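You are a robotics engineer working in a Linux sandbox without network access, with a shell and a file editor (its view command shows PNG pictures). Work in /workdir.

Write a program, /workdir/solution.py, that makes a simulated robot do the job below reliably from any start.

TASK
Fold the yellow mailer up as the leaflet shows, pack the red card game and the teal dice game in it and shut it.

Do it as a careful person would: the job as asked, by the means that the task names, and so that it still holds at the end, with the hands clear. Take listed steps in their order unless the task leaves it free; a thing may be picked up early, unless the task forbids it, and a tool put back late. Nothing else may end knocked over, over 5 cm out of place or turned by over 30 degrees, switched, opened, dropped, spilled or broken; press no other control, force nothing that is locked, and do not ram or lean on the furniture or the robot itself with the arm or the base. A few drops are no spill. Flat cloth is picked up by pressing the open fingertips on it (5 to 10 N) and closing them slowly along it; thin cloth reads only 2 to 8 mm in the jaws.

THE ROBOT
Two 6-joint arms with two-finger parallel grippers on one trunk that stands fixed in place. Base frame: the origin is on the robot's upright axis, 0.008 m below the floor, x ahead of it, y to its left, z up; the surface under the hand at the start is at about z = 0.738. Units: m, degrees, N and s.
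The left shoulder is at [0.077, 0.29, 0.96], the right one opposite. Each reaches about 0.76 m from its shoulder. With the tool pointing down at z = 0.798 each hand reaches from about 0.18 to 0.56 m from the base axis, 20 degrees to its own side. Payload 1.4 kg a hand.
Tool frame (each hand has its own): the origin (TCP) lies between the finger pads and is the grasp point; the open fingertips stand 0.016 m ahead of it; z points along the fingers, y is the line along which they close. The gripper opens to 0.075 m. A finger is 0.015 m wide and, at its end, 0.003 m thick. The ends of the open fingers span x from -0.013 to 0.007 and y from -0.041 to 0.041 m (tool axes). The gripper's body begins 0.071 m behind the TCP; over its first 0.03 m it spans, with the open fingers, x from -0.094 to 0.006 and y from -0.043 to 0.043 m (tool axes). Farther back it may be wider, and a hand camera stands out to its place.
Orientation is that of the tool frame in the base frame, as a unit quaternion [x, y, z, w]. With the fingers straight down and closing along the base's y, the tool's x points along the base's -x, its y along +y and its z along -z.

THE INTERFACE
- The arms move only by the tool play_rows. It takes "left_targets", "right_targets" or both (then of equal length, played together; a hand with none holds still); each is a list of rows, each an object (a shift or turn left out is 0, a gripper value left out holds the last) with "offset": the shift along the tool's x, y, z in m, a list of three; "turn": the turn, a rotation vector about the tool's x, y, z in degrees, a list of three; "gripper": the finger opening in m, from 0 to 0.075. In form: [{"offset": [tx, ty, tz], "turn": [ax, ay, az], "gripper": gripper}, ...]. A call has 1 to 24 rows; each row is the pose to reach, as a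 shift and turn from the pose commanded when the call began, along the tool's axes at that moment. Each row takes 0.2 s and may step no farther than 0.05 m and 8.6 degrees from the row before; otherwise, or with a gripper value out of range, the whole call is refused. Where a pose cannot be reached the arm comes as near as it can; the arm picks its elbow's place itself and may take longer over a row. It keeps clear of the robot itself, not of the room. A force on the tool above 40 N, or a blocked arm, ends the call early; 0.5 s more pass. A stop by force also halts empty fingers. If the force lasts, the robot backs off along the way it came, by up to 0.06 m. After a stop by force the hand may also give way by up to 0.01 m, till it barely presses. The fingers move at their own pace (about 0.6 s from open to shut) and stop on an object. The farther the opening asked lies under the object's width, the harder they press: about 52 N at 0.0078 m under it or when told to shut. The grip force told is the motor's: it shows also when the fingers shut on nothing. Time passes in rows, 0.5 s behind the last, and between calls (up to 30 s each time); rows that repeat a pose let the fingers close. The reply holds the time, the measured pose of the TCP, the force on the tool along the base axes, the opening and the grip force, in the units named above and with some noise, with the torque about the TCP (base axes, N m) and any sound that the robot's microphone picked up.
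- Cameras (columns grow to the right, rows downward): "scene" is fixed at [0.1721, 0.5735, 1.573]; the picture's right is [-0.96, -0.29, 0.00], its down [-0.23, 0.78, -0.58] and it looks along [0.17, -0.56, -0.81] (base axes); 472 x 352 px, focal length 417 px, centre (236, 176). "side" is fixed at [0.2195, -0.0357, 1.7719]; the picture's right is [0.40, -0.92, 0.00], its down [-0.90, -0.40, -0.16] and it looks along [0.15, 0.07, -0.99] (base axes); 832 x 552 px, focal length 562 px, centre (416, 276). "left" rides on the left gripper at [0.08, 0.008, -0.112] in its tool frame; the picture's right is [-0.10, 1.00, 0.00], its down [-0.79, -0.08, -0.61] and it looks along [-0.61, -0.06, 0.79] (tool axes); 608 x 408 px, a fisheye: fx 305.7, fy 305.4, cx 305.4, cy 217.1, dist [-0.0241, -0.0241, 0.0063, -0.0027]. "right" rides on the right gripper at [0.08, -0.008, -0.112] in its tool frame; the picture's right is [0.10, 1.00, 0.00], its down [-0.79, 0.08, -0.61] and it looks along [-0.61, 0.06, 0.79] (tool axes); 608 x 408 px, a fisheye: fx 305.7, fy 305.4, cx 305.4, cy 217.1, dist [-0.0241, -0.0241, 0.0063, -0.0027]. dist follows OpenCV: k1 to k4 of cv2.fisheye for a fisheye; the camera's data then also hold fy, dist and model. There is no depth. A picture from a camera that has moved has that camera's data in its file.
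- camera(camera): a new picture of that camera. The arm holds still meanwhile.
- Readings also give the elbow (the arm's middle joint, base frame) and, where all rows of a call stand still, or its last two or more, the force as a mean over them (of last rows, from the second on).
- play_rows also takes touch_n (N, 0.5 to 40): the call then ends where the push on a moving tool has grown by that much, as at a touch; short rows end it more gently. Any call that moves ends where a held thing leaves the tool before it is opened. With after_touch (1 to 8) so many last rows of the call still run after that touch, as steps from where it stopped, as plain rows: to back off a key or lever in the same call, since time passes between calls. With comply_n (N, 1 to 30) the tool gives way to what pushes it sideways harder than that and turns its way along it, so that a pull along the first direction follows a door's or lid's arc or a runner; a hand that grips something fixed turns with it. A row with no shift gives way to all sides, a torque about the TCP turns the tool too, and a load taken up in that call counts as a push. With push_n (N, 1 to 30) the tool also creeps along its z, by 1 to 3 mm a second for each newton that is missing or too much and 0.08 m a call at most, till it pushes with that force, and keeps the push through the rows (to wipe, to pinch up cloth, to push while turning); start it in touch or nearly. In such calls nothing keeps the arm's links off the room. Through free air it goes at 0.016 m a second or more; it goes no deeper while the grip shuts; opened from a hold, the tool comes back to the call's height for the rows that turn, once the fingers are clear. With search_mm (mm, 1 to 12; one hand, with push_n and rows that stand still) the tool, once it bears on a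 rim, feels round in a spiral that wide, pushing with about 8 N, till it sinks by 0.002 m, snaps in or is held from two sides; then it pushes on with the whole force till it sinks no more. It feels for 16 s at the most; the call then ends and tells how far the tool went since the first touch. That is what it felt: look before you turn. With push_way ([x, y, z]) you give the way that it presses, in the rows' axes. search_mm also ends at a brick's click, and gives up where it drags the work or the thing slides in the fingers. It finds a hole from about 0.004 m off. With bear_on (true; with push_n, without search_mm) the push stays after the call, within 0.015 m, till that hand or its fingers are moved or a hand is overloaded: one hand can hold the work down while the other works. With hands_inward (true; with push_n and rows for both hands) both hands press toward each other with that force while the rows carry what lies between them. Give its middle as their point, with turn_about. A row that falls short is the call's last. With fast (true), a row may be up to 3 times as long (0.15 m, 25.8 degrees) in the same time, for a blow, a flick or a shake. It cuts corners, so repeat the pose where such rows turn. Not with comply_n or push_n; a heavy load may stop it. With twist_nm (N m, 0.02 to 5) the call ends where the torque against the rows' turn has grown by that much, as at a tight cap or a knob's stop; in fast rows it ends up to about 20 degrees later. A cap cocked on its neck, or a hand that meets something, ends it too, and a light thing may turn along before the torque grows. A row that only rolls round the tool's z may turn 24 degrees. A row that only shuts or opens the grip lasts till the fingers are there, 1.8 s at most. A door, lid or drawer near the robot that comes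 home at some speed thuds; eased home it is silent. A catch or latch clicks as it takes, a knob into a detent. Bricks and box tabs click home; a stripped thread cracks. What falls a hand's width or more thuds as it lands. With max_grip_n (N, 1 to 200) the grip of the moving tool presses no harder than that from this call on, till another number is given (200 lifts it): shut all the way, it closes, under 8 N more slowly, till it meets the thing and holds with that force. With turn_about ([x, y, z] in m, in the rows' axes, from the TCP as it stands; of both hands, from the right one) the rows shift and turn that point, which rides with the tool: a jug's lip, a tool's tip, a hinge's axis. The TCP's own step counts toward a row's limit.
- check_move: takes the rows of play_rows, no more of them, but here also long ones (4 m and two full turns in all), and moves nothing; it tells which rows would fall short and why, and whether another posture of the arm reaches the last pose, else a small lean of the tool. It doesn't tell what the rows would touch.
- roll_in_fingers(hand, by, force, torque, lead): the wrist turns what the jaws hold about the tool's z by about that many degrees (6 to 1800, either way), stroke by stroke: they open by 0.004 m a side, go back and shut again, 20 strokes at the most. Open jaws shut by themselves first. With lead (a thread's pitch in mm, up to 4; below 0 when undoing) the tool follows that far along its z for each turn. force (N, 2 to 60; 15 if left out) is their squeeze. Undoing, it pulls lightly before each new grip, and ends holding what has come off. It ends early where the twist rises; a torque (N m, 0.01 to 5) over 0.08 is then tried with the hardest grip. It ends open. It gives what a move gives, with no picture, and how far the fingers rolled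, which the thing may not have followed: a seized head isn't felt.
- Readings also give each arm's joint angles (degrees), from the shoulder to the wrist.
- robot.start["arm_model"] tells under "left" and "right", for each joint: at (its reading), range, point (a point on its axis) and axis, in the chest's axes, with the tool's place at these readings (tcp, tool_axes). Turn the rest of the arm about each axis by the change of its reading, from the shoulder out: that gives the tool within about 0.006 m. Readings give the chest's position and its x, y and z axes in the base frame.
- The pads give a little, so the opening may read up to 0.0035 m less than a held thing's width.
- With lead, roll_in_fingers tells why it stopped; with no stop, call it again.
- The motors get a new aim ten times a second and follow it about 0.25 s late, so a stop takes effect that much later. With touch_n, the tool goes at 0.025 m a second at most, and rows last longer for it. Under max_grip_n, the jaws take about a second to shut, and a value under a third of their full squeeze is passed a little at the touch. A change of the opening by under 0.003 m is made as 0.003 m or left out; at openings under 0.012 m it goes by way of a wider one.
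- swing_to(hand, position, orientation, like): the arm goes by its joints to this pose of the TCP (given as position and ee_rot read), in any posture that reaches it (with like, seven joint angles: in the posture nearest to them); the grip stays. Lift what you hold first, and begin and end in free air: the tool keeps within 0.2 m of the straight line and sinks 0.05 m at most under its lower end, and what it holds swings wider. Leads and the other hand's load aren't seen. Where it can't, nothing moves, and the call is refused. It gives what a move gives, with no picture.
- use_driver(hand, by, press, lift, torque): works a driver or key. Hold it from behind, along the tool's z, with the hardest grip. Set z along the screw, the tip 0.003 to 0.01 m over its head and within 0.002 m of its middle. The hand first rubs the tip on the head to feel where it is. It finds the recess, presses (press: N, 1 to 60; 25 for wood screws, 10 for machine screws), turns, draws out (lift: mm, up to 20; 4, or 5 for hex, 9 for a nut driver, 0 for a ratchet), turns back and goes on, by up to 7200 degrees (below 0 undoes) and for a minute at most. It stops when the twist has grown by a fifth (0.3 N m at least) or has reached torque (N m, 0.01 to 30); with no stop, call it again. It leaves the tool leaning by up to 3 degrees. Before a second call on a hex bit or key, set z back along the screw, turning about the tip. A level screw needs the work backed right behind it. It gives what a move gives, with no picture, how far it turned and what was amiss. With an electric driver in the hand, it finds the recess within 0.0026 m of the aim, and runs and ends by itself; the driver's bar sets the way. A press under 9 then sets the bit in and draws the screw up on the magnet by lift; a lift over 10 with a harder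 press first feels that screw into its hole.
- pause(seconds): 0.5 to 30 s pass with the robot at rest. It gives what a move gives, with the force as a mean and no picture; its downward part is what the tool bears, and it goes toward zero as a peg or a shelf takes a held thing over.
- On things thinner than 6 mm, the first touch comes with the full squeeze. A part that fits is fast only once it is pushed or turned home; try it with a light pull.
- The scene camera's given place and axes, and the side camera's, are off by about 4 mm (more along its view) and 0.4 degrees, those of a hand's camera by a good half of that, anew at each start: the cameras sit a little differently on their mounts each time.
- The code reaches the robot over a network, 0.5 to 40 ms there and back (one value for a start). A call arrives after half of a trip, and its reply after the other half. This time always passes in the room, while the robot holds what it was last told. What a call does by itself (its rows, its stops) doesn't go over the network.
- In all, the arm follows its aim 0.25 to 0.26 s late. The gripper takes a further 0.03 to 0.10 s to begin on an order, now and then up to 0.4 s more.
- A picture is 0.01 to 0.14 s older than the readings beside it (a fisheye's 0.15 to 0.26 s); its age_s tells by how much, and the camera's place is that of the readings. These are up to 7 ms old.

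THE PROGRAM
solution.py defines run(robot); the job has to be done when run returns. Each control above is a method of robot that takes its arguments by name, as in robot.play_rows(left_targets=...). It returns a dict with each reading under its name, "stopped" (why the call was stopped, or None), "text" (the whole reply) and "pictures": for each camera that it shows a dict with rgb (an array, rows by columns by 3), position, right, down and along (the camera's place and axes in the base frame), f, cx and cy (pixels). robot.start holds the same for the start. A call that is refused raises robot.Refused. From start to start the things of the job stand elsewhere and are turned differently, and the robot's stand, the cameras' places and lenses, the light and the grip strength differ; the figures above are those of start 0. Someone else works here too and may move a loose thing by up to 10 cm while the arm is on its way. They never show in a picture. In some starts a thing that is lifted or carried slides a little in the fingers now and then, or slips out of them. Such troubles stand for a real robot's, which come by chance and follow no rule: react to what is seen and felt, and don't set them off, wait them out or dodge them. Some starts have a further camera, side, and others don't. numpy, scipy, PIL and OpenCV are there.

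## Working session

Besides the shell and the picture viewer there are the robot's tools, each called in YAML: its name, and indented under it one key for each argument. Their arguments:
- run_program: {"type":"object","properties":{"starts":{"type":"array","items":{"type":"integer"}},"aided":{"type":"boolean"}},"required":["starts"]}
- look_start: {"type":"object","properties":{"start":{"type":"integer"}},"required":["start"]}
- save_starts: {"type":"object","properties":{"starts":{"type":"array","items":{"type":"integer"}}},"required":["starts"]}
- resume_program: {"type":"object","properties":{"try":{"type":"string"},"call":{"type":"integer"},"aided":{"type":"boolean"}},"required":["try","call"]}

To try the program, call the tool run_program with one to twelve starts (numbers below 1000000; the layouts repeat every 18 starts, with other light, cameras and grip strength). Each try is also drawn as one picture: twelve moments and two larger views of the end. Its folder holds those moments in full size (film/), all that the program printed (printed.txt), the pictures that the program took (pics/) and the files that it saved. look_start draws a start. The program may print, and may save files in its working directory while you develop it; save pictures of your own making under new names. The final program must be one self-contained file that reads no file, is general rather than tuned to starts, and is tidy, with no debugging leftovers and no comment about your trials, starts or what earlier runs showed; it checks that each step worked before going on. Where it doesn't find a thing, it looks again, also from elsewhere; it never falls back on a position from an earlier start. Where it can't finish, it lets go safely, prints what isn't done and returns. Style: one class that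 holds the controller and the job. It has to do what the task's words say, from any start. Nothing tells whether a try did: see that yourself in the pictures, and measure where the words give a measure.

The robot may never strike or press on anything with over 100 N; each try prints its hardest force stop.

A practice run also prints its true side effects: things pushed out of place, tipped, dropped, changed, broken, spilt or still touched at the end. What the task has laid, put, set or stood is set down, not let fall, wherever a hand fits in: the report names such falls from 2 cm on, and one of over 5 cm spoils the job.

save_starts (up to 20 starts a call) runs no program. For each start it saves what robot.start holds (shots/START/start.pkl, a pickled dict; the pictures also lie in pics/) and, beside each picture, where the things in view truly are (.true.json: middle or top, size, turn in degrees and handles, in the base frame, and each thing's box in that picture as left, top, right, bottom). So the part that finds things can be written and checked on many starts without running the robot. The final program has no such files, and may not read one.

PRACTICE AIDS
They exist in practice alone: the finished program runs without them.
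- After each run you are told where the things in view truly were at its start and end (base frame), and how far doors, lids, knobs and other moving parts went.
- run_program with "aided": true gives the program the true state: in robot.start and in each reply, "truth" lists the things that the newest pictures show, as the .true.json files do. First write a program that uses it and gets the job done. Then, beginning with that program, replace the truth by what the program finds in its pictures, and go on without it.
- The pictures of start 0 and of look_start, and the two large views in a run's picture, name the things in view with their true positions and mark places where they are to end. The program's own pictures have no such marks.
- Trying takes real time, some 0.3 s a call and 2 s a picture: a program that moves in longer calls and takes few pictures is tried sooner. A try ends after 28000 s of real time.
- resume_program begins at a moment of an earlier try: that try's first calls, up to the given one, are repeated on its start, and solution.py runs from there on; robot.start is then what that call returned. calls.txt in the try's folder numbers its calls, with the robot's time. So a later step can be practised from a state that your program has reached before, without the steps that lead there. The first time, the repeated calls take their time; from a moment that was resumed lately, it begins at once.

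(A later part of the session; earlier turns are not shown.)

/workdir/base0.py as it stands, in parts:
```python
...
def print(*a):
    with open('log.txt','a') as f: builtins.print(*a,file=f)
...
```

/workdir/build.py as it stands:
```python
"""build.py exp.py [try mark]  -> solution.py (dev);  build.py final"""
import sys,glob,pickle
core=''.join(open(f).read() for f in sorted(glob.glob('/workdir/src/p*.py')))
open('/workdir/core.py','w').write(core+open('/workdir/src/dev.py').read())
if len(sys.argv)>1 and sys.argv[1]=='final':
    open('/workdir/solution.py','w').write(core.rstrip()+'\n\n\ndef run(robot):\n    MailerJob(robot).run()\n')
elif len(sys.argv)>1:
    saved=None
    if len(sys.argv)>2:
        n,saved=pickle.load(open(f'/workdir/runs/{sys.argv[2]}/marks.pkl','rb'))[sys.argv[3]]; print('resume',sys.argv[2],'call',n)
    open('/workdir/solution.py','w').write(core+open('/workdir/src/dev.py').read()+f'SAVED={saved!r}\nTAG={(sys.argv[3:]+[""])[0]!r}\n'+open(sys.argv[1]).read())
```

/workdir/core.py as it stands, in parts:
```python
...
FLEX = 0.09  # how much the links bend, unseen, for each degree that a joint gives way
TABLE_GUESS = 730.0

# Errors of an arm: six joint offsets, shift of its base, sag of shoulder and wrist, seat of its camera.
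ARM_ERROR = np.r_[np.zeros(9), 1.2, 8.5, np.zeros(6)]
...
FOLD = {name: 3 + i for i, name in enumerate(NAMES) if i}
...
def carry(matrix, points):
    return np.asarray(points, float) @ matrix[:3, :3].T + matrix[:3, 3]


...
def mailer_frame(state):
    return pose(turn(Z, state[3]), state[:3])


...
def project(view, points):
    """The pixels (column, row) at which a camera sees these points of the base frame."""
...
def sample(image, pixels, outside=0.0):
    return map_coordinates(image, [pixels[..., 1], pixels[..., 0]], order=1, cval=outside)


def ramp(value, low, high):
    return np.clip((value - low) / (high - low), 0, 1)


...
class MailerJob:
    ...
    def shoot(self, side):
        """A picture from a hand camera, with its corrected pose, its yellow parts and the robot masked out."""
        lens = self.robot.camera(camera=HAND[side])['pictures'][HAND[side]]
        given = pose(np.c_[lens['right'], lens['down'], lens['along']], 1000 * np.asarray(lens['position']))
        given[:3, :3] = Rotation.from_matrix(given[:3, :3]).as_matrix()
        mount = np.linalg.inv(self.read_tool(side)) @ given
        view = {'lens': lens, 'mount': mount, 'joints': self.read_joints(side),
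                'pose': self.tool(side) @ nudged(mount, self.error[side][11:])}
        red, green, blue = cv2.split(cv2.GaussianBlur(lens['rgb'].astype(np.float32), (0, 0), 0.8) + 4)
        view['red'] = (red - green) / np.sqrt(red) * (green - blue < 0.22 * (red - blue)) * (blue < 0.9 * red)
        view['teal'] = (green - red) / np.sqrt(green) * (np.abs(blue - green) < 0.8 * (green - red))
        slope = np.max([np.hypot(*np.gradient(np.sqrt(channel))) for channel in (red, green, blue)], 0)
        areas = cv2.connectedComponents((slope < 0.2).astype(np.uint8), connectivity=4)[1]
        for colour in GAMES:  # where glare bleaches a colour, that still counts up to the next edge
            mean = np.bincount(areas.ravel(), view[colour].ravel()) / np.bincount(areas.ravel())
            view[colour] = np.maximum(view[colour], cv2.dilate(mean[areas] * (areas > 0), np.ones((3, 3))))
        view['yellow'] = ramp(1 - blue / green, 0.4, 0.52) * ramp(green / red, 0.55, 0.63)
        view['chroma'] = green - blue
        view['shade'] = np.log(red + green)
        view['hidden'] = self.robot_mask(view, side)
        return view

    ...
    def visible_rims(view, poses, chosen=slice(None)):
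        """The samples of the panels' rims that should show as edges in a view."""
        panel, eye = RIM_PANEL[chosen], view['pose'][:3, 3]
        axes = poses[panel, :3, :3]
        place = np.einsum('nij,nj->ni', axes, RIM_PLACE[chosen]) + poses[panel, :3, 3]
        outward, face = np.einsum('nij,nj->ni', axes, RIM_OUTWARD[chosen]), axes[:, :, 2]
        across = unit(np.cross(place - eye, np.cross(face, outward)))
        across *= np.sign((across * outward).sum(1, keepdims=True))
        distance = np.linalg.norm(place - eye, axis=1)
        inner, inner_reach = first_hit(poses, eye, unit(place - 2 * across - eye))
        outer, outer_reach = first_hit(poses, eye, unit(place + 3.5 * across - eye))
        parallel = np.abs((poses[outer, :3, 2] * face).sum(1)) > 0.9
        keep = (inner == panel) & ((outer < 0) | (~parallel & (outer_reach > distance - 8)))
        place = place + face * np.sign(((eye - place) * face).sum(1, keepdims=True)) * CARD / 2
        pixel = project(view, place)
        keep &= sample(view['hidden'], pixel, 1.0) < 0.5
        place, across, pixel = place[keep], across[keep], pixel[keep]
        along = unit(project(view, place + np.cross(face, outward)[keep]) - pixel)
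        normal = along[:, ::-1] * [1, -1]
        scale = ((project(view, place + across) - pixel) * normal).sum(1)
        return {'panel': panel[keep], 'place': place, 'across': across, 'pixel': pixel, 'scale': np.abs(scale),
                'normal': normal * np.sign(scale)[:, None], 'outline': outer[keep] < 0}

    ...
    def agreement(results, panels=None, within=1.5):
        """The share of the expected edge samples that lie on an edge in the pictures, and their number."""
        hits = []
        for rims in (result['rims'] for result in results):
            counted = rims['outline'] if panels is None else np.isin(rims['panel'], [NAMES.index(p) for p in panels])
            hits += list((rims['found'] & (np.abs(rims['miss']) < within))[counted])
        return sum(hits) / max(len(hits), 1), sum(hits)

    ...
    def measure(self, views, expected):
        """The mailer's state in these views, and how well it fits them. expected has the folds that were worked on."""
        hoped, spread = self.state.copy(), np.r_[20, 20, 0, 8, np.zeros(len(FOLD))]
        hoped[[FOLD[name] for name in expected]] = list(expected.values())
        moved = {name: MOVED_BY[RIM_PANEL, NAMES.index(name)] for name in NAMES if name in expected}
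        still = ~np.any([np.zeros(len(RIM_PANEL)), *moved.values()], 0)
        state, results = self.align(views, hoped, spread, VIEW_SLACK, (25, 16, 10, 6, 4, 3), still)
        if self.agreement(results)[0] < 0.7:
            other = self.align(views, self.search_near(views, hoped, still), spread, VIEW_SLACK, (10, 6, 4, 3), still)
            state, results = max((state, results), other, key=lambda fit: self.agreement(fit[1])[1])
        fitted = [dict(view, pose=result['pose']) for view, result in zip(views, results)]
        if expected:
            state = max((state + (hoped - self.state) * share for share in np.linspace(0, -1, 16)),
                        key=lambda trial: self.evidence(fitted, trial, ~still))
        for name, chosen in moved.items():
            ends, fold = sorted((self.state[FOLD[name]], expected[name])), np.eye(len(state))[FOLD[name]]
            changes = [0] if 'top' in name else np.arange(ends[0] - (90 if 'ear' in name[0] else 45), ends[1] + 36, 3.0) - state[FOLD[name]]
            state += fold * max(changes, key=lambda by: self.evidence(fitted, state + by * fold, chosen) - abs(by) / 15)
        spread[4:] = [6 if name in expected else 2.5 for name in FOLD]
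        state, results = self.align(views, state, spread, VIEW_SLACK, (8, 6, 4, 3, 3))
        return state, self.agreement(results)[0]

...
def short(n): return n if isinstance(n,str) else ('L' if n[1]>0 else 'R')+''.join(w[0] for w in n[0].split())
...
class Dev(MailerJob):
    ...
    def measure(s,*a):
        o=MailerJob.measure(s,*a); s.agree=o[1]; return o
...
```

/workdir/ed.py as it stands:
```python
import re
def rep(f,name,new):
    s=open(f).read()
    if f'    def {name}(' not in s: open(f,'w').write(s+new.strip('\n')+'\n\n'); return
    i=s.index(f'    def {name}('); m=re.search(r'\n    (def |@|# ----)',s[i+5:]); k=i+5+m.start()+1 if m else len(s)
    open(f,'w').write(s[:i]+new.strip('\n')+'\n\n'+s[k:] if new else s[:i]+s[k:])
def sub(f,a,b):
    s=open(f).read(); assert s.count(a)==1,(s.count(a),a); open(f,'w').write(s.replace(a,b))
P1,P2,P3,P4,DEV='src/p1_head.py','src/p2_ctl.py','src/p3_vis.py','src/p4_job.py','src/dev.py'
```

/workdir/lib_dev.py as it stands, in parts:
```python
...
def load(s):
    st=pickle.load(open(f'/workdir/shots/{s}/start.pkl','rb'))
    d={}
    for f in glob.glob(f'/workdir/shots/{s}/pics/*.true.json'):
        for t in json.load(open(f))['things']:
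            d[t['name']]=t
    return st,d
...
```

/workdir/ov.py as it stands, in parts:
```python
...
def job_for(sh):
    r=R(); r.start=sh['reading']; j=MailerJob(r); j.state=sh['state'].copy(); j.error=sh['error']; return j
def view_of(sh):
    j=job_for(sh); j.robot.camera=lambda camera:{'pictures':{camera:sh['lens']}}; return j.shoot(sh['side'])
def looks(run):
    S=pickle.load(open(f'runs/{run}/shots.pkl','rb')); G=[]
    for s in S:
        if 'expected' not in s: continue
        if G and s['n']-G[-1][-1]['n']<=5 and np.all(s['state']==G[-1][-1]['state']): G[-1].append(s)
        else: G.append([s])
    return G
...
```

View /workdir/v/m.png

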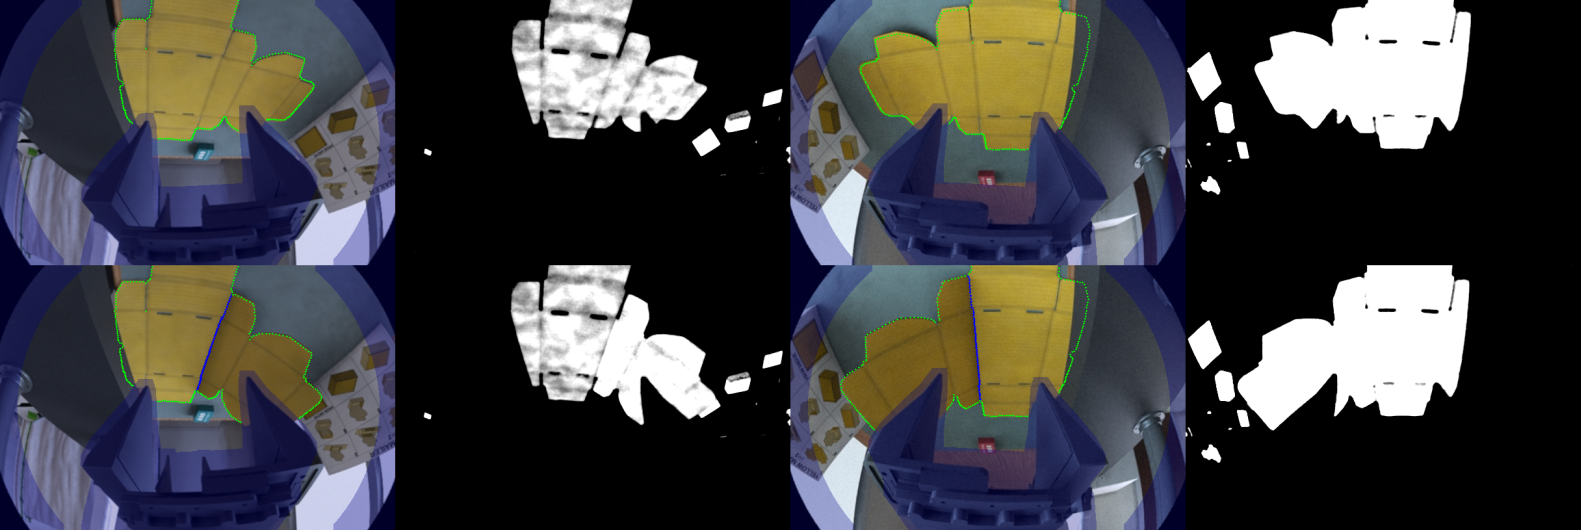

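```bash
cd /workdir && cat > t17.py <<'E'
from ov import *
g=looks('081_start46')[-1]; V=[view_of(s) for s in g]; j=job_for(g[0]); al=j.align
def align(*a):
    st,res=al(*a); print(' align',(st-j.state)[[0,1,3]].round(1),{short(k):round(st[FOLD[k]]) for k in FOLD if abs(st[FOLD[k]])>3},['%.2f %d'%j.agreement([r]) for r in res]); return st,res
j.align=align
for n in (2,4,6): print(j.measure(V[:n],g[0]['expected'])[1])
for g in looks('081_start46')[:-1]: j=job_for(g[0]); print(j.measure([view_of(s) for s in g],g[0]['expected'] or {})[1])
# colour statistics of the blank in every run
import glob
o=[]
for r in sorted(glob.glob('runs/07[4-7]*')+glob.glob('runs/081*')):
    S=[s for s in pickle.load(open(r+'/shots.pkl','rb')) if 'expected' in s][:2]; q=[]
    for s in S:
        v=view_of(s); P=project(v,carry(mailer_frame(s['state']),[(u,w,3) for u in range(-50,240,12) for w in range(-70,71,12)])); P=P[sample(v['hidden'],P,1.)<.5]
        R,G,B=[sample(c,P) for c in cv2.split(cv2.GaussianBlur(s['lens']['rgb'].astype(np.float32),(0,0),.8)+4)]; q.append('%.0f/%.0f'%(100*np.percentile(1-B/G,5),100*np.percentile(G/R,5)))
    o.append(r.split('start')[1]+':'+','.join(q))
print(*dict.fromkeys(o))
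E
python t17.py
```

```text
 align [-0.2  0.   0.1] {'back': 33, 'Rw': 19} ['0.50 60', '0.49 51']
 align [12.8 10.1  6.4] {'back': 33, 'Rw': 19} ['0.49 61', '0.49 53']
 align [12.9  9.8  6.5] {'back': 26, 'lid': 8, 'Rw': -23} ['0.28 68', '0.44 99']
0.3553191489361702
 align [0.2 0.2 0.2] {'back': 33, 'Rw': 19} ['0.51 61', '0.49 51', '0.50 63', '0.55 53']
 align [13.  10.3  6.2] {'back': 33, 'Rw': 19} ['0.50 62', '0.49 53', '0.45 62', '0.56 57']
 align [13.1  9.   6.3] {'back': 51, 'lid': 30, 'Rw': -19} ['0.30 69', '0.30 59', '0.30 74', '0.32 63']
0.3038990825688073
 align [0.3 0.4 0.2] {'back': 33, 'Rw': 19} ['0.52 61', '0.49 51', '0.50 63', '0.55 53', '0.31 33', '0.40 34']
 align [17.1 11.2  6.8] {'back': 33, 'Rw': 19} ['0.50 62', '0.50 53', '0.46 63', '0.56 57', '0.37 37', '0.25 23']
 align [0.6 1.4 0.1] {'front': -3, 'back': 33, 'Rw': 22} ['0.70 165', '0.73 159', '0.67 165', '0.75 158', '0.63 141', '0.68 135']
0.6908682634730539
0.7575757575757576
0.7732793522267206
1:66/87,65/90 10:62/86,68/85 3:58/81,58/83 4:63/91,63/83 10:61/86,68/85 14:70/82,73/81 2:55/86,55/84 3:58/81,57/83 6:59/90,59/87 9:66/84,59/85 5:55/83,54/85 6:59/90,59/86 7:56/86,68/79 8:62/90,57/88 18:68/86,62/83 29:58/85,59/81 30:60/88,61/77 31:62/85,72/77 33:58/84,63/83 34:64/78,67/84 35:54/83,59/92 37:65/87,60/83 39:67/82,70/87 40:59/77,50/81 46:48/84,60/82
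```

```bash
cd /workdir && cat t13.py; export OMP_NUM_THREADS=1; python t13.py 077 081 | cut -c1-1500 > /tmp/old.txt; cat > /tmp/a.py <<'E'
from ed import *
sub(P3,"keep &= sample(view['hidden'], pixel, 1.0) < 0.5","keep &= (sample(view['hidden'], pixel, 1.0) < 0.5) & (place[:, 0] > TRUNK_FRONT)")
sub(P1,"TABLE_GUESS = 730.0\n","TABLE_GUESS = 730.0\nTRUNK_FRONT = 155.0  # what lies nearer than this is hidden under the robot's own body\n")
sub(P3,"""            state, results = max((state, results), other, key=lambda fit: self.agreement(fit[1])[1])
""","""            if self.agreement(other[1])[1] > 1.15 * self.agreement(results)[1]:
                state, results = other
""")
sub(P3,"ramp(1 - blue / green, 0.4, 0.52)","ramp(1 - blue / green, 0.37, 0.49)")
E
PYTHONPATH=. python /tmp/a.py; python build.py; python t13.py 077 081 | cut -c1-1500 > /tmp/new.txt; cat /tmp/old.txt /tmp/new.txt
```

```text
"""regression of measure on saved looks: t13.py runs..."""
import os; os.environ['OMP_NUM_THREADS']=os.environ['OPENBLAS_NUM_THREADS']='1'
from ov import *
import glob, multiprocessing as mp
def work(run):
    out=[]
    for g in looks(run):
        exp=g[0]['expected']
        if not exp or not g[0]['truth']: continue
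        A={}
        for s in g: A.update(true_angles(s))
        V=[view_of(s) for s in g]; j=job_for(g[0]); st,ag=j.measure(V,exp)[:2]
        _,res=j.align(V,st,np.zeros(20),VIEW_SLACK,(6,4,3)); F=[dict(v,pose=r['pose']) for v,r in zip(V,res)]
        for i,k in enumerate(exp):
            out.append((run[:3]+'_'+run[9:],g[-1]['n'],short(next(iter(exp))).lstrip('LR')+str(next(iter(exp.values()))),short(k),st[FOLD[k]],A.get(k,np.nan),j.evidence(F,st,RIM_PANEL==NAMES.index(k)),len(V)))
    return out
if __name__=='__main__':
    R_=sorted(os.path.basename(d) for g in sys.argv[1:] for d in glob.glob(f'runs/{g}_*'))
    O=sum(mp.Pool(2).map(work,R_,1),[]); pickle.dump(O,open('t13.pkl','wb'))
    import collections; D=collections.defaultdict(list)
    for o in O: D[o[2],o[3].lstrip('LR')].append(o)
    for k,v in D.items():
        ok=[o for o in v if not abs(o[4]-o[5])>8]; e=np.array([o[4]-o[5] for o in ok]+[np.nan]); ev=sorted(round(o[6]) for o in ok)
        print(*k,len(v),'err %.0f..%.0f'%(np.nanmin(e),np.nanmax(e)) if np.isfinite(e).any() else '','ev',ev[:3],ev[-1:],*['%s:%d %.0f/%.0f ev%.0f;'%(o[0],o[1],o[4],o[5],o[6]) for o in v if o not in ok][:7])
w17 w 18 err -2..-0 ev [18, 18, 19] [28]
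back33 back 15 err -1..0 ev [21, 22, 23] [70]
back33 lid 15 err -0..2 ev [0, 1, 1] [17]
back33 w 15 err -1..1 ev [18, 21, 21] [68]
front17 front 16 err -1..-0 ev [31, 32, 32] [57]
front88 front 14 err -1..1 ev [43, 45, 50] [57]
front88 fe 28 err -3..0 ev [0, 3, 6] [28] 077_29:145 -2/-22 ev3; 077_30:218 -2/-37 ev4; 077_35:147 -2/-39 ev3; 081_33:174 -2/-28 ev3; 081_39:156 -1/-21 ev3; 081_6:198 -2/-33 ev2;
back86 back 14 err -1..-0 ev [44, 48, 49] [57]
back86 lid 14 err 0..1 ev [16, 18, 18] [22]
back86 be 28 err -2..-1 ev [9, 12, 13] [17]
back86 w 14 err -0..2 ev [12, 17, 17] [28]
i18 i 29 err -2..8 ev [10, 10, 10] [28]
be87 be 26 err -0..2 ev [20, 21, 21] [28]
be87 back 26 err -1..-0 ev [45, 45, 45] [52]
be87 lid 26 err 0..2 ev [19, 20, 20] [24]
fe87 fe 26 err -2..3 ev [18, 18, 18] [23]
fe87 front 26 err -1..0 ev [36, 47, 49] [64]
o90 o 31 err -3..1 ev [0, 15, 18] [31]
o90 t 31 err -7..4 ev [9, 13, 14] [34] 077_18:331 72/81 ev13; 077_33:355 50/41 ev36; 077_33:387 51/35 ev38; 077_33:420 51/34 ev39; 081_33:361 51/39 ev36; 081_33:402 55/39 ev38; 081_33:443 56/39 ev37;
o90 i 31 err -8..-8 ev [23, 33, 33] [76] 077_18:331 48/98 ev28; 077_18:428 58/98 ev32; 077_29:324 48/98 ev26; 077_29:436 51/100 ev32; 077_30:534 39/98 ev30; 077_31:493 50/100 ev29; 077_33:387 52/67 ev70;
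w88 w 24 err -3..2 ev [6, 7, 8] [40]
w88 lid 24 err -0..2 ev [7, 7, 8] [19]
w88 tuck 24 err -6..4 ev [0, 2, 2] [9]
tuck62 tuck 12 err -0..2 ev [4, 9, 10] [13]
tuck62 lid 12 err -0..1 ev [11, 12, 13] [16]
lid90 lid 13 err -5..3 ev [57, 60, 63] [88]
lid90 tuck 13 err -4..2 ev [0, 0, 1] [72]
w17 w 18 err -2..-0 ev [18, 19, 19] [28]
back33 back 15 err -2..0 ev [21, 22, 23] [71]
back33 lid 15 err -0..2 ev [0, 1, 1] [17]
back33 w 15 err -2..1 ev [17, 21, 21] [68]
front17 front 16 err -2..-0 ev [31, 32, 32] [57]
front88 front 14 err -1..0 ev [44, 51, 51] [57]
front88 fe 28 err -3..0 ev [0, 5, 6] [28] 077_29:145 -2/-22 ev3; 077_30:218 -2/-37 ev4; 077_35:147 -2/-39 ev3; 081_33:174 -1/-28 ev3; 081_39:156 -1/-21 ev3; 081_6:198 -2/-33 ev3;
back86 back 14 err -1..-0 ev [45, 48, 49] [57]
back86 lid 14 err 0..1 ev [17, 18, 19] [22]
back86 be 28 err -2..-1 ev [9, 13, 13] [17]
back86 w 14 err -0..2 ev [8, 17, 17] [28]
i18 i 29 err -2..6 ev [10, 10, 10] [28]
be87 be 26 err -0..2 ev [20, 21, 21] [28]
be87 back 26 err -1..-0 ev [45, 45, 45] [53]
be87 lid 26 err 0..2 ev [19, 20, 20] [24]
fe87 fe 26 err -3..2 ev [18, 18, 19] [23]
fe87 front 26 err -1..0 ev [44, 47, 49] [64]
o90 o 31 err -3..1 ev [-1, 15, 18] [32]
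o90 t 31 err -7..4 ev [13, 14, 14] [34] 077_18:331 71/81 ev14; 077_33:355 50/41 ev37; 077_33:387 50/35 ev38; 077_33:420 50/34 ev39; 081_33:361 49/39 ev36; 081_33:402 55/39 ev38; 081_33:443 56/39 ev37;
o90 i 31 err -8..-8 ev [23, 33, 34] [77] 077_18:331 48/98 ev28; 077_18:428 58/98 ev32; 077_29:324 51/98 ev26; 077_29:436 51/100 ev32; 077_30:534 39/98 ev31; 077_31:493 50/100 ev30; 077_33:387 52/67 ev83;
w88 w 24 err -3..3 ev [6, 7, 7] [40]
w88 lid 24 err -0..2 ev [7, 8, 8] [18]
w88 tuck 24 err -4..3 ev [0, 1, 2] [9]
tuck62 tuck 12 err -0..2 ev [4, 10, 10] [14]
tuck62 lid 12 err -0..1 ev [11, 13, 13] [17]
lid90 lid 13 err -5..3 ev [57, 61, 63] [88]
lid90 tuck 13 err -4..2 ev [0, 0, 1] [71]
```

```bash
cd /workdir && wc -l src/*.py && cat src/p3_vis.py
```

```text
  105 src/dev.py
  342 src/p1_head.py
  246 src/p2_ctl.py
  344 src/p3_vis.py
  521 src/p4_job.py
 1558 total
    # ---- Seeing the mailer

    def snap(self, *sides):
        """Pictures from these hands, once the arms have rested for longer than a picture is old."""
        self.wait(0.5)
        for side in sides:
            self.learn_lag(side, 0.25)
        return [self.shoot(side) for side in sides]

    def shoot(self, side):
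        """A picture from a hand camera, with its corrected pose, its yellow parts and the robot masked out."""
        lens = self.robot.camera(camera=HAND[side])['pictures'][HAND[side]]
        given = pose(np.c_[lens['right'], lens['down'], lens['along']], 1000 * np.asarray(lens['position']))
        given[:3, :3] = Rotation.from_matrix(given[:3, :3]).as_matrix()
        mount = np.linalg.inv(self.read_tool(side)) @ given
        view = {'lens': lens, 'mount': mount, 'joints': self.read_joints(side),
                'pose': self.tool(side) @ nudged(mount, self.error[side][11:])}
        red, green, blue = cv2.split(cv2.GaussianBlur(lens['rgb'].astype(np.float32), (0, 0), 0.8) + 4)
        view['red'] = (red - green) / np.sqrt(red) * (green - blue < 0.22 * (red - blue)) * (blue < 0.9 * red)
        view['teal'] = (green - red) / np.sqrt(green) * (np.abs(blue - green) < 0.8 * (green - red))
        slope = np.max([np.hypot(*np.gradient(np.sqrt(channel))) for channel in (red, green, blue)], 0)
        areas = cv2.connectedComponents((slope < 0.2).astype(np.uint8), connectivity=4)[1]
        for colour in GAMES:  # where glare bleaches a colour, that still counts up to the next edge
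            mean = np.bincount(areas.ravel(), view[colour].ravel()) / np.bincount(areas.ravel())
            view[colour] = np.maximum(view[colour], cv2.dilate(mean[areas] * (areas > 0), np.ones((3, 3))))
        view['yellow'] = ramp(1 - blue / green, 0.37, 0.49) * ramp(green / red, 0.55, 0.63)
        view['chroma'] = green - blue
        view['shade'] = np.log(red + green)
        view['hidden'] = self.robot_mask(view, side)
        return view

    def robot_mask(self, view, owner):
        """Where the hands and the other arm stand in a hand camera's picture, or its lens shows nothing."""
        lens = view['lens']
        mask = np.ones(lens['rgb'].shape[:2], np.uint8)
        cv2.circle(mask, (int(lens['cx']), int(lens['cy'])), int(0.94 * lens['f']), 0, -1)
        for side in HAND:
            parts = hand_parts(side, self.read_gap(side))
            parts = [carry(self.tool(side), part) for part in (parts[:-1] if side == owner else parts)]
            if side != owner:
                joints = arm_chain(side, self.read_joints(side))[1]
                joints.append(joints[-1] + 85 * unit((joints[-1] - joints[0]) * [1, 1, 0]))
                around = 52 * np.r_[np.eye(3), -np.eye(3)]
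                parts += [np.r_[a + around, b + around] for a, b in zip(joints, joints[1:])]
            for part in parts:
                points = (part[:, None] + part[None]).reshape(-1, 3) / 2
                points = points[unit(points - view['pose'][:3, 3]) @ view['pose'][:3, 2] > 0.1]
                if len(points):
                    cv2.fillConvexPoly(mask, cv2.convexHull(project(view, points).astype(np.int32)), 1)
        return cv2.dilate(mask, np.ones((17, 17), np.uint8)).astype(np.float32)

    @staticmethod
    def visible_rims(view, poses, chosen=slice(None)):
        """The samples of the panels' rims that should show as edges in a view."""
        panel, eye = RIM_PANEL[chosen], view['pose'][:3, 3]
        axes = poses[panel, :3, :3]
        place = np.einsum('nij,nj->ni', axes, RIM_PLACE[chosen]) + poses[panel, :3, 3]
        outward, face = np.einsum('nij,nj->ni', axes, RIM_OUTWARD[chosen]), axes[:, :, 2]
        across = unit(np.cross(place - eye, np.cross(face, outward)))
        across *= np.sign((across * outward).sum(1, keepdims=True))
        distance = np.linalg.norm(place - eye, axis=1)
        inner, inner_reach = first_hit(poses, eye, unit(place - 2 * across - eye))
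        outer, outer_reach = first_hit(poses, eye, unit(place + 3.5 * across - eye))
        parallel = np.abs((poses[outer, :3, 2] * face).sum(1)) > 0.9
        keep = (inner == panel) & ((outer < 0) | (~parallel & (outer_reach > distance - 8)))
        place = place + face * np.sign(((eye - place) * face).sum(1, keepdims=True)) * CARD / 2
        pixel = project(view, place)
        keep &= (sample(view['hidden'], pixel, 1.0) < 0.5) & (place[:, 0] > TRUNK_FRONT)
        place, across, pixel = place[keep], across[keep], pixel[keep]
        along = unit(project(view, place + np.cross(face, outward)[keep]) - pixel)
        normal = along[:, ::-1] * [1, -1]
        scale = ((project(view, place + across) - pixel) * normal).sum(1)
        return {'panel': panel[keep], 'place': place, 'across': across, 'pixel': pixel, 'scale': np.abs(scale),
                'normal': normal * np.sign(scale)[:, None], 'outline': outer[keep] < 0}

    @staticmethod
    def edge_strength(view, rims, span):
        """How much like the expected edge the picture looks at each half pixel across each rim sample."""
        offsets = np.arange(-span - 3, span + 3.1, 0.5)
        pixels = rims['pixel'][:, None] + offsets[:, None] * rims['normal'][:, None]
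        yellow, chroma, shade = (sample(view[key], pixels) for key in ('yellow', 'chroma', 'shade'))
        seen = sample(view['hidden'], pixels, 1.0) < 0.5
        inside, outside = yellow[:, :-12], yellow[:, 12:]
        drop = (chroma[:, 3:-9] - chroma[:, 9:-3]) / (np.maximum(chroma, 0).max(1, keepdims=True) + 10)
        outline = np.maximum(drop, 0) * inside * (1 - outside)
        inner = np.tanh(5 * np.abs(shade[:, 3:-9] - shade[:, 9:-3])) * inside * outside
        return offsets[6:-6], np.where(rims['outline'][:, None], outline, inner) * seen[:, :-12] * seen[:, 12:]

    def align(self, views, state, spread, slack, spans, chosen=slice(None)):
        """Fit the mailer's state, and the views' poses, to the edges in the pictures.

        spread and slack say how far the state and a view's pose may be off; spans are the pixels searched
        in each pass. Gives the state, and for each view its fitted pose, that pose's weight and the rims.
        """
        free = np.flatnonzero(spread)
        prior = 1 / np.r_[spread[free], np.tile(slack, len(views))] ** 2
        change, fitted, results = np.zeros(len(prior)), state.copy(), []
        for span in spans:
            poses, pivots, axes = panel_poses(fitted)
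            rows, misses, weights, results = [], [], [], []
            for k, view in enumerate(views):
                own = slice(len(free) + 6 * k, len(free) + 6 * k + 6)
                view = dict(view, pose=nudged(view['pose'], change[own]))
                rims = self.visible_rims(view, poses, chosen)
                offsets, strength = self.edge_strength(view, rims, span)
                best = (strength * np.exp(-0.5 * (offsets / span) ** 2)).argmax(1)
                near = strength ** 2 * (np.abs(offsets - offsets[best][:, None]) < 1.1) + 1e-12
                rims['miss'] = near @ offsets / near.sum(1)
                rims['found'] = strength[np.arange(len(best)), best] > 0.25
                push = rims['across'] * rims['scale'][:, None]
                swings = np.radians(np.einsum('npi,ni->np', np.cross(axes, rims['place'][:, None] - pivots), push))
                row = np.zeros((len(push), len(prior)))
                row[:, :len(free)] = np.c_[push, swings * MOVED_BY[rims['panel']]][:, free]
                row[:, own] = -np.c_[push, np.radians(np.cross(rims['place'] - view['pose'][:3, 3], push))]
                rows.append(row)
                misses.append(rims['miss'])
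                weights.append(rims['found'] * np.where(rims['outline'], 0.5, 0.1))
                results.append({'own': own, 'rims': rims})
            rows, misses, weights = np.vstack(rows), np.concatenate(misses), np.concatenate(weights)
            step = np.zeros(len(prior))
            for width in span * np.array([0.6, 0.4, 0.25, 0.25]):
                weighted = rows.T * weights / (1 + ((misses - rows @ step) / width) ** 2) ** 2 * min(1, 5 / span)
                step = np.linalg.solve(weighted @ rows + np.diag(prior), weighted @ misses - prior * change)
            change += step
            fitted[free] = state[free] + change[:len(free)]
            for view, result in zip(views, results):
                own = result['own']
                result.update(pose=nudged(view['pose'], change[own]), weight=weighted[own] @ rows[:, own])
        return fitted, results

    @staticmethod
    def agreement(results, panels=None, within=1.5):
        """The share of the expected edge samples that lie on an edge in the pictures, and their number."""
        hits = []
        for rims in (result['rims'] for result in results):
            counted = rims['outline'] if panels is None else np.isin(rims['panel'], [NAMES.index(p) for p in panels])
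            hits += list((rims['found'] & (np.abs(rims['miss']) < within))[counted])
        return sum(hits) / max(len(hits), 1), sum(hits)

    def evidence(self, views, state, chosen=slice(None)):
        """How many more of the chosen rim samples lie on an edge in the pictures than beside one."""
        poses, total = panel_poses(state)[0], 0.0
        for view in views:
            rims = self.visible_rims(view, poses, chosen)
            offsets, strength = self.edge_strength(view, rims, 3)
            found = ramp((strength * np.exp(-0.5 * (offsets / 3) ** 2)).max(1), 0.1, 0.4)
            total += np.where(rims['outline'], found - 0.55, 0.6 * (found - 0.45)).sum()
        return total

    def search_near(self, views, state, chosen):
        """Shift and turn the mailer to where the pictures are yellow inside its outline and not outside."""
        shifts = np.stack(np.meshgrid(*[np.arange(-126, 127, 7.0)] * 2, [0.0]), -1).reshape(-1, 1, 3)
        yaws, centre = np.arange(-44, 45, 4), state[:3]
        scores = np.zeros((len(yaws), len(shifts)))
        for view in views:
            rims = self.visible_rims(dict(view, hidden=0 * view['hidden']), panel_poses(state)[0], chosen)
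            place, across = (rims[key][rims['outline']][::3] for key in ('place', 'across'))
            yellow = cv2.GaussianBlur((view['yellow'] - 0.5) * (1 - view['hidden']), (0, 0), 2.5)
            for score, yaw in zip(scores, yaws):
                for way in (1, -1):
                    points = (place - 7 * way * across - centre) @ turn(Z, -yaw) + centre
                    score += way * sample(yellow, project(view, points + shifts)).sum(1)
        best, found = np.unravel_index(scores.argmax(), scores.shape), state.copy()
        found[:4] += np.r_[shifts[best[1], 0], yaws[best[0]]]
        return found

    def measure(self, views, expected):
        """The mailer's state in these views, and how well it fits them. expected has the folds that were worked on."""
        hoped, spread = self.state.copy(), np.r_[20, 20, 0, 8, np.zeros(len(FOLD))]
        hoped[[FOLD[name] for name in expected]] = list(expected.values())
        moved = {name: MOVED_BY[RIM_PANEL, NAMES.index(name)] for name in NAMES if name in expected}
        still = ~np.any([np.zeros(len(RIM_PANEL)), *moved.values()], 0)
        state, results = self.align(views, hoped, spread, VIEW_SLACK, (25, 16, 10, 6, 4, 3), still)
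        if self.agreement(results)[0] < 0.7:
            other = self.align(views, self.search_near(views, hoped, still), spread, VIEW_SLACK, (10, 6, 4, 3), still)
            if self.agreement(other[1])[1] > 1.15 * self.agreement(results)[1]:
                state, results = other
        fitted = [dict(view, pose=result['pose']) for view, result in zip(views, results)]
        if expected:
            state = max((state + (hoped - self.state) * share for share in np.linspace(0, -1, 16)),
                        key=lambda trial: self.evidence(fitted, trial, ~still))
        for name, chosen in moved.items():
            ends, fold = sorted((self.state[FOLD[name]], expected[name])), np.eye(len(state))[FOLD[name]]
            changes = [0] if 'top' in name else np.arange(ends[0] - (90 if 'ear' in name[0] else 45), ends[1] + 36, 3.0) - state[FOLD[name]]
            state += fold * max(changes, key=lambda by: self.evidence(fitted, state + by * fold, chosen) - abs(by) / 15)
        spread[4:] = [6 if name in expected else 2.5 for name in FOLD]
        state, results = self.align(views, state, spread, VIEW_SLACK, (8, 6, 4, 3, 3))
        return state, self.agreement(results)[0]

    def patches(self, view, colour):
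        """Patches of a game's colour and size, as points at its mid height; ever paler ones, since glare bleaches it."""
        grid = np.stack(np.meshgrid(np.arange(100, 800, 1.5), np.arange(-700, 700, 1.5), [self.state[2] + 12]), -1)[:, :, 0]
        strength = sample(view[colour] * (1 - view['hidden']), project(view, grid))
        for least in (4.8, 3.6, 2.6, 1.8):
            mask = cv2.morphologyEx((strength > least).astype(np.uint8), cv2.MORPH_CLOSE, np.ones((5, 5)))
            _, blobs, stats, _ = cv2.connectedComponentsWithStats(cv2.morphologyEx(mask, cv2.MORPH_OPEN, np.ones((3, 3))))
            yield from (grid[blobs == k] for k, area in enumerate(stats[:, cv2.CC_STAT_AREA]) if 400 < area < 6000)

    def sight_game(self, view, colour):
        """A game's pose, its size as it lies and the misfit of its outline in mm; None if the view doesn't show it."""
        def misfit(x, size):
            corners = carry(pose(turn(Z, x[2]), [x[0], x[1], floor + size[2] / 2]), CUBE * size) - eye
            shadow = eye + corners * (rim[0, 2] - eye[2]) / corners[:, 2:]
            beyond = (shadow @ ways.T).max(0) - (rim * ways).sum(1) - 1.5
            return np.where(covered, np.minimum(beyond, 0), beyond)

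        eye, fits = view['pose'][:3, 3], []
        ways = np.c_[np.transpose(polar(1, np.arange(0, 360, 10))), np.zeros(36)]
        for points in self.patches(view, colour):
            rim = points[(points @ ways.T).argmax(0)]
            outside = rim + 6 * ways - eye
            covered = sample(view['hidden'], project(view, eye + outside), 1.0) > 0.1
            covered |= first_hit(panel_poses(self.state)[0], eye, unit(outside))[1] < np.linalg.norm(outside, axis=1)
            floor = self.state[2] + CARD * self.in_tray(points.mean(0))
            for order, doubt in (((0, 1, 2), 0), ((0, 2, 1), 1), ((1, 2, 0), 1.5)):
                size = np.take(GAMES[colour], order)
                for yaw in (0, 60, 120):
                    fit = least_squares(misfit, [*points.mean(0)[:2], yaw], method='lm', args=(size,), ftol=1e-3)
                    fits.append({'pose': pose(turn(Z, fit.x[2]), [*fit.x[:2], floor + size[2] / 2]), 'size': size,
                                 'misfit': np.sqrt(2 * fit.cost / len(ways)) + doubt + 6 * covered.mean()})
        return min((fit for fit in fits if fit['misfit'] < 6), key=lambda fit: fit['misfit'], default=None)

    def in_tray(self, points, margin=0.0):
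        local = carry(np.linalg.inv(self.frame), points)[..., :2]
        return bool(np.all(np.abs(local) < np.array([HALF_DEPTH, WING_HINGE]) - margin))

    def search_table(self, views, state):
        """Place the mailer, folded as in state, where the pictures show yellow over the table."""
        cell = 6.0
        grid = np.stack(np.meshgrid(np.arange(-200, 1000, cell), np.arange(-750, 750, cell), [state[2]],
                                    indexing='ij'), -1)[:, :, 0]
        evidence = np.zeros(grid.shape[:2], np.float32)
        for view in views:
            pixels = project(view, grid)
            evidence += (2 * sample(view['yellow'], pixels) - 1) * (sample(view['hidden'], pixels, 1.0) < 0.5)
        patch = np.stack(np.meshgrid(*[np.arange(-52, 53) * cell] * 2, [0.0], indexing='ij'), -1)[:, :, 0]
        best, found = -np.inf, state.copy()
        for yaw in range(-180, 180, 3):
            flat = np.clip(patch @ turn(Z, yaw) * 2 + 640, 0, 1279).astype(int)
            shape = (CHART[flat[..., 0], flat[..., 1]] >= 0).astype(np.float32)
            _, score, _, (column, row) = cv2.minMaxLoc(cv2.matchTemplate(evidence, shape, cv2.TM_CCORR))
            if score > best:
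                best, found[:3], found[3] = score, grid[row + 52, column + 52], yaw
        return found

    def sight_blank(self, view):
        """The camera's pose as the flat blank's outline tells it, or None if that outline isn't seen."""
        _, results = self.align([view], self.state, np.zeros(len(self.state)), np.r_[25, 25, 25, 5, 5, 5],
                                (45, 45, 35, 25, 18, 12, 8, 5, 3, 3))
        share, count = self.agreement(results)
        if share < 0.6 or count < 70:
            return None
        floor = np.diag([0.7, 0.7, 0.7, 0.17, 0.17, 0.17]) ** 2
        doubt = np.linalg.inv(results[0]['weight'] + 1e-6 * np.eye(6)) + floor
        return {'joints': view['joints'], 'mount': view['mount'], 'weight': np.linalg.cholesky(np.linalg.inv(doubt)).T,
                'seen': np.linalg.inv(self.frame) @ results[0]['pose']}

    @staticmethod
    def sight_fingers(views):
        """A corner of each open fingertip, and the pixel where it shows in the hand's own pictures."""
        zoom, view, found = 4, dict(views[0], pose=views[0]['mount']), []
        chroma = np.mean([one['chroma'] for one in views], 0)
        for jaw in (1, -1):
            outline = np.array([(6, 37.7, 16), (6, 40.4, 16), (6, 43.8, -6), (-27, 37.8, -6), (-5, 37.8, 16)])
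            pixels = project(view, outline * [1, jaw, 1])
            shape = np.ones((24 * zoom, 28 * zoom), np.float32)
            cv2.fillPoly(shape, [np.round((pixels - pixels[0] + [14, 8]) * zoom).astype(np.int32)], 0)
            window = cv2.resize(cv2.getRectSubPix(chroma, (80, 80), pixels[0].tolist()), None, fx=zoom, fy=zoom)
            _, score, _, place = cv2.minMaxLoc(cv2.matchTemplate(window, shape, cv2.TM_CCOEFF_NORMED))
            if score > 0.85:
                found.append((view, outline[0] * [1, jaw, 1], pixels[0] + (np.array(place) + 0.5) / zoom - [26, 32]))
        return found

    def fit_arms(self, sightings, fingertips=()):
        """Find both arms' errors and the blank's place from the cameras' poses over the blank."""
        def unpack(x):
            return {side: ARM_ERROR + part * ARM_SPREAD for side, part in zip(HAND, np.split(x[4:], 2))}

        def misfit(x):
            error, frame, out = unpack(x), mailer_frame(x), [x[4:]]
            for side, (view, corner, pixel) in fingertips:
                out.append((project(dict(view, pose=nudged(view['mount'], error[side][11:])), corner) - pixel) / 0.5)
            for side, one in sightings:
                camera = true_tool(side, one['joints'], error[side]) @ nudged(one['mount'], error[side][11:])
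                out.append(one['weight'] @ difference(camera, frame @ one['seen']))
            return np.concatenate(out)

        start = np.concatenate([self.state[:4]] + [(self.error[side] - ARM_ERROR) / ARM_SPREAD for side in HAND])
        result = least_squares(misfit, start, method='lm', ftol=1e-4)
        self.state[:4], self.error = result.x[:4], unpack(result.x)
        return np.sqrt(np.mean(result.fun[-6 * len(sightings):].reshape(-1, 6) ** 2, axis=1))

    def take_views(self, sights):
        """Bring each hand's camera to an eye point, facing a subject (both in the base frame), and take pictures."""
        paths = {}
        for side, sight in sights.items():
            clear = unloaded(self.target(side))
            clear[1:3] = np.maximum(clear[1:3], 110)
            paths[side] = [clear, viewpoint(*carry(np.linalg.inv(self.frame), sight) * [1, side, 1])]
        with contextlib.suppress(RuntimeError):
            self.go(paths, step=40)
        if self.astray:
            for side in HAND:
                self.swing(side, self.target(side))
            self.astray = False
        return self.snap(*sights)

    def look(self, expected=None):
        """Measure the mailer anew, also from elsewhere if it isn't as expected."""
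        expected, views = expected or {}, []
        x, y, table = self.state[:3]
        poses = panel_poses(self.state)[0][RIM_PANEL]
        middle = (np.einsum('nij,nj->ni', poses[:, :3, :3], RIM_PLACE) + poses[:, :3, 3]).mean(0)
        before, beside, above = (max(x - 135, 245), 240), (x - 5, 280), (x - 40, 200)
        for eyes in ((before, beside), (beside, before), (above, above)):
            views += self.take_views({side: ([ahead, y / 2 + side * across, table + 285], middle)
                                      for side, (ahead, across) in zip(HAND, eyes)})
            state, agreement = self.measure(views, expected)
            for side in HAND:
                if state[FOLD['outer', side]] > 80:
                    state[[FOLD[name, side] for name in LATCHED]] = list(LATCHED.values())
            surprise = max((abs(state[FOLD[name]] - angle) for name, angle in expected.items()), default=0)
            if agreement > 0.62 and (surprise < 25 or len(views) > 2):
                self.state = state
                return views
        raise RuntimeError('the mailer was not recognised')

    def find_games(self, *colours):
        """Look over the table, beginning where the games were last seen, until each of these is found."""
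        table = self.state[2]
        known = [self.games.pop(colour)['pose'][:3, 3] for colour in colours if colour in self.games]
        spots = [(x, abs(y)) for x, y, _ in known] + [(480, 320), (400, 420), (560, 400), (520, 200), (420, 60)]
        for x, y in spots:
            for view in self.take_views({side: ([max(x - 130, 260), side * (y + 290) / 2, table + 290], [x, side * y, table])
                                         for side in HAND}):
                for colour in colours:
                    seen = [game for game in (self.sight_game(view, colour), self.games.get(colour)) if game]
                    if seen:
                        self.games[colour] = min(seen, key=lambda game: game['misfit'])
            if all(colour in self.games and self.games[colour]['misfit'] < 3.5 for colour in colours):
                return
        if not all(colour in self.games for colour in colours):
            raise RuntimeError('a game was not found')
```

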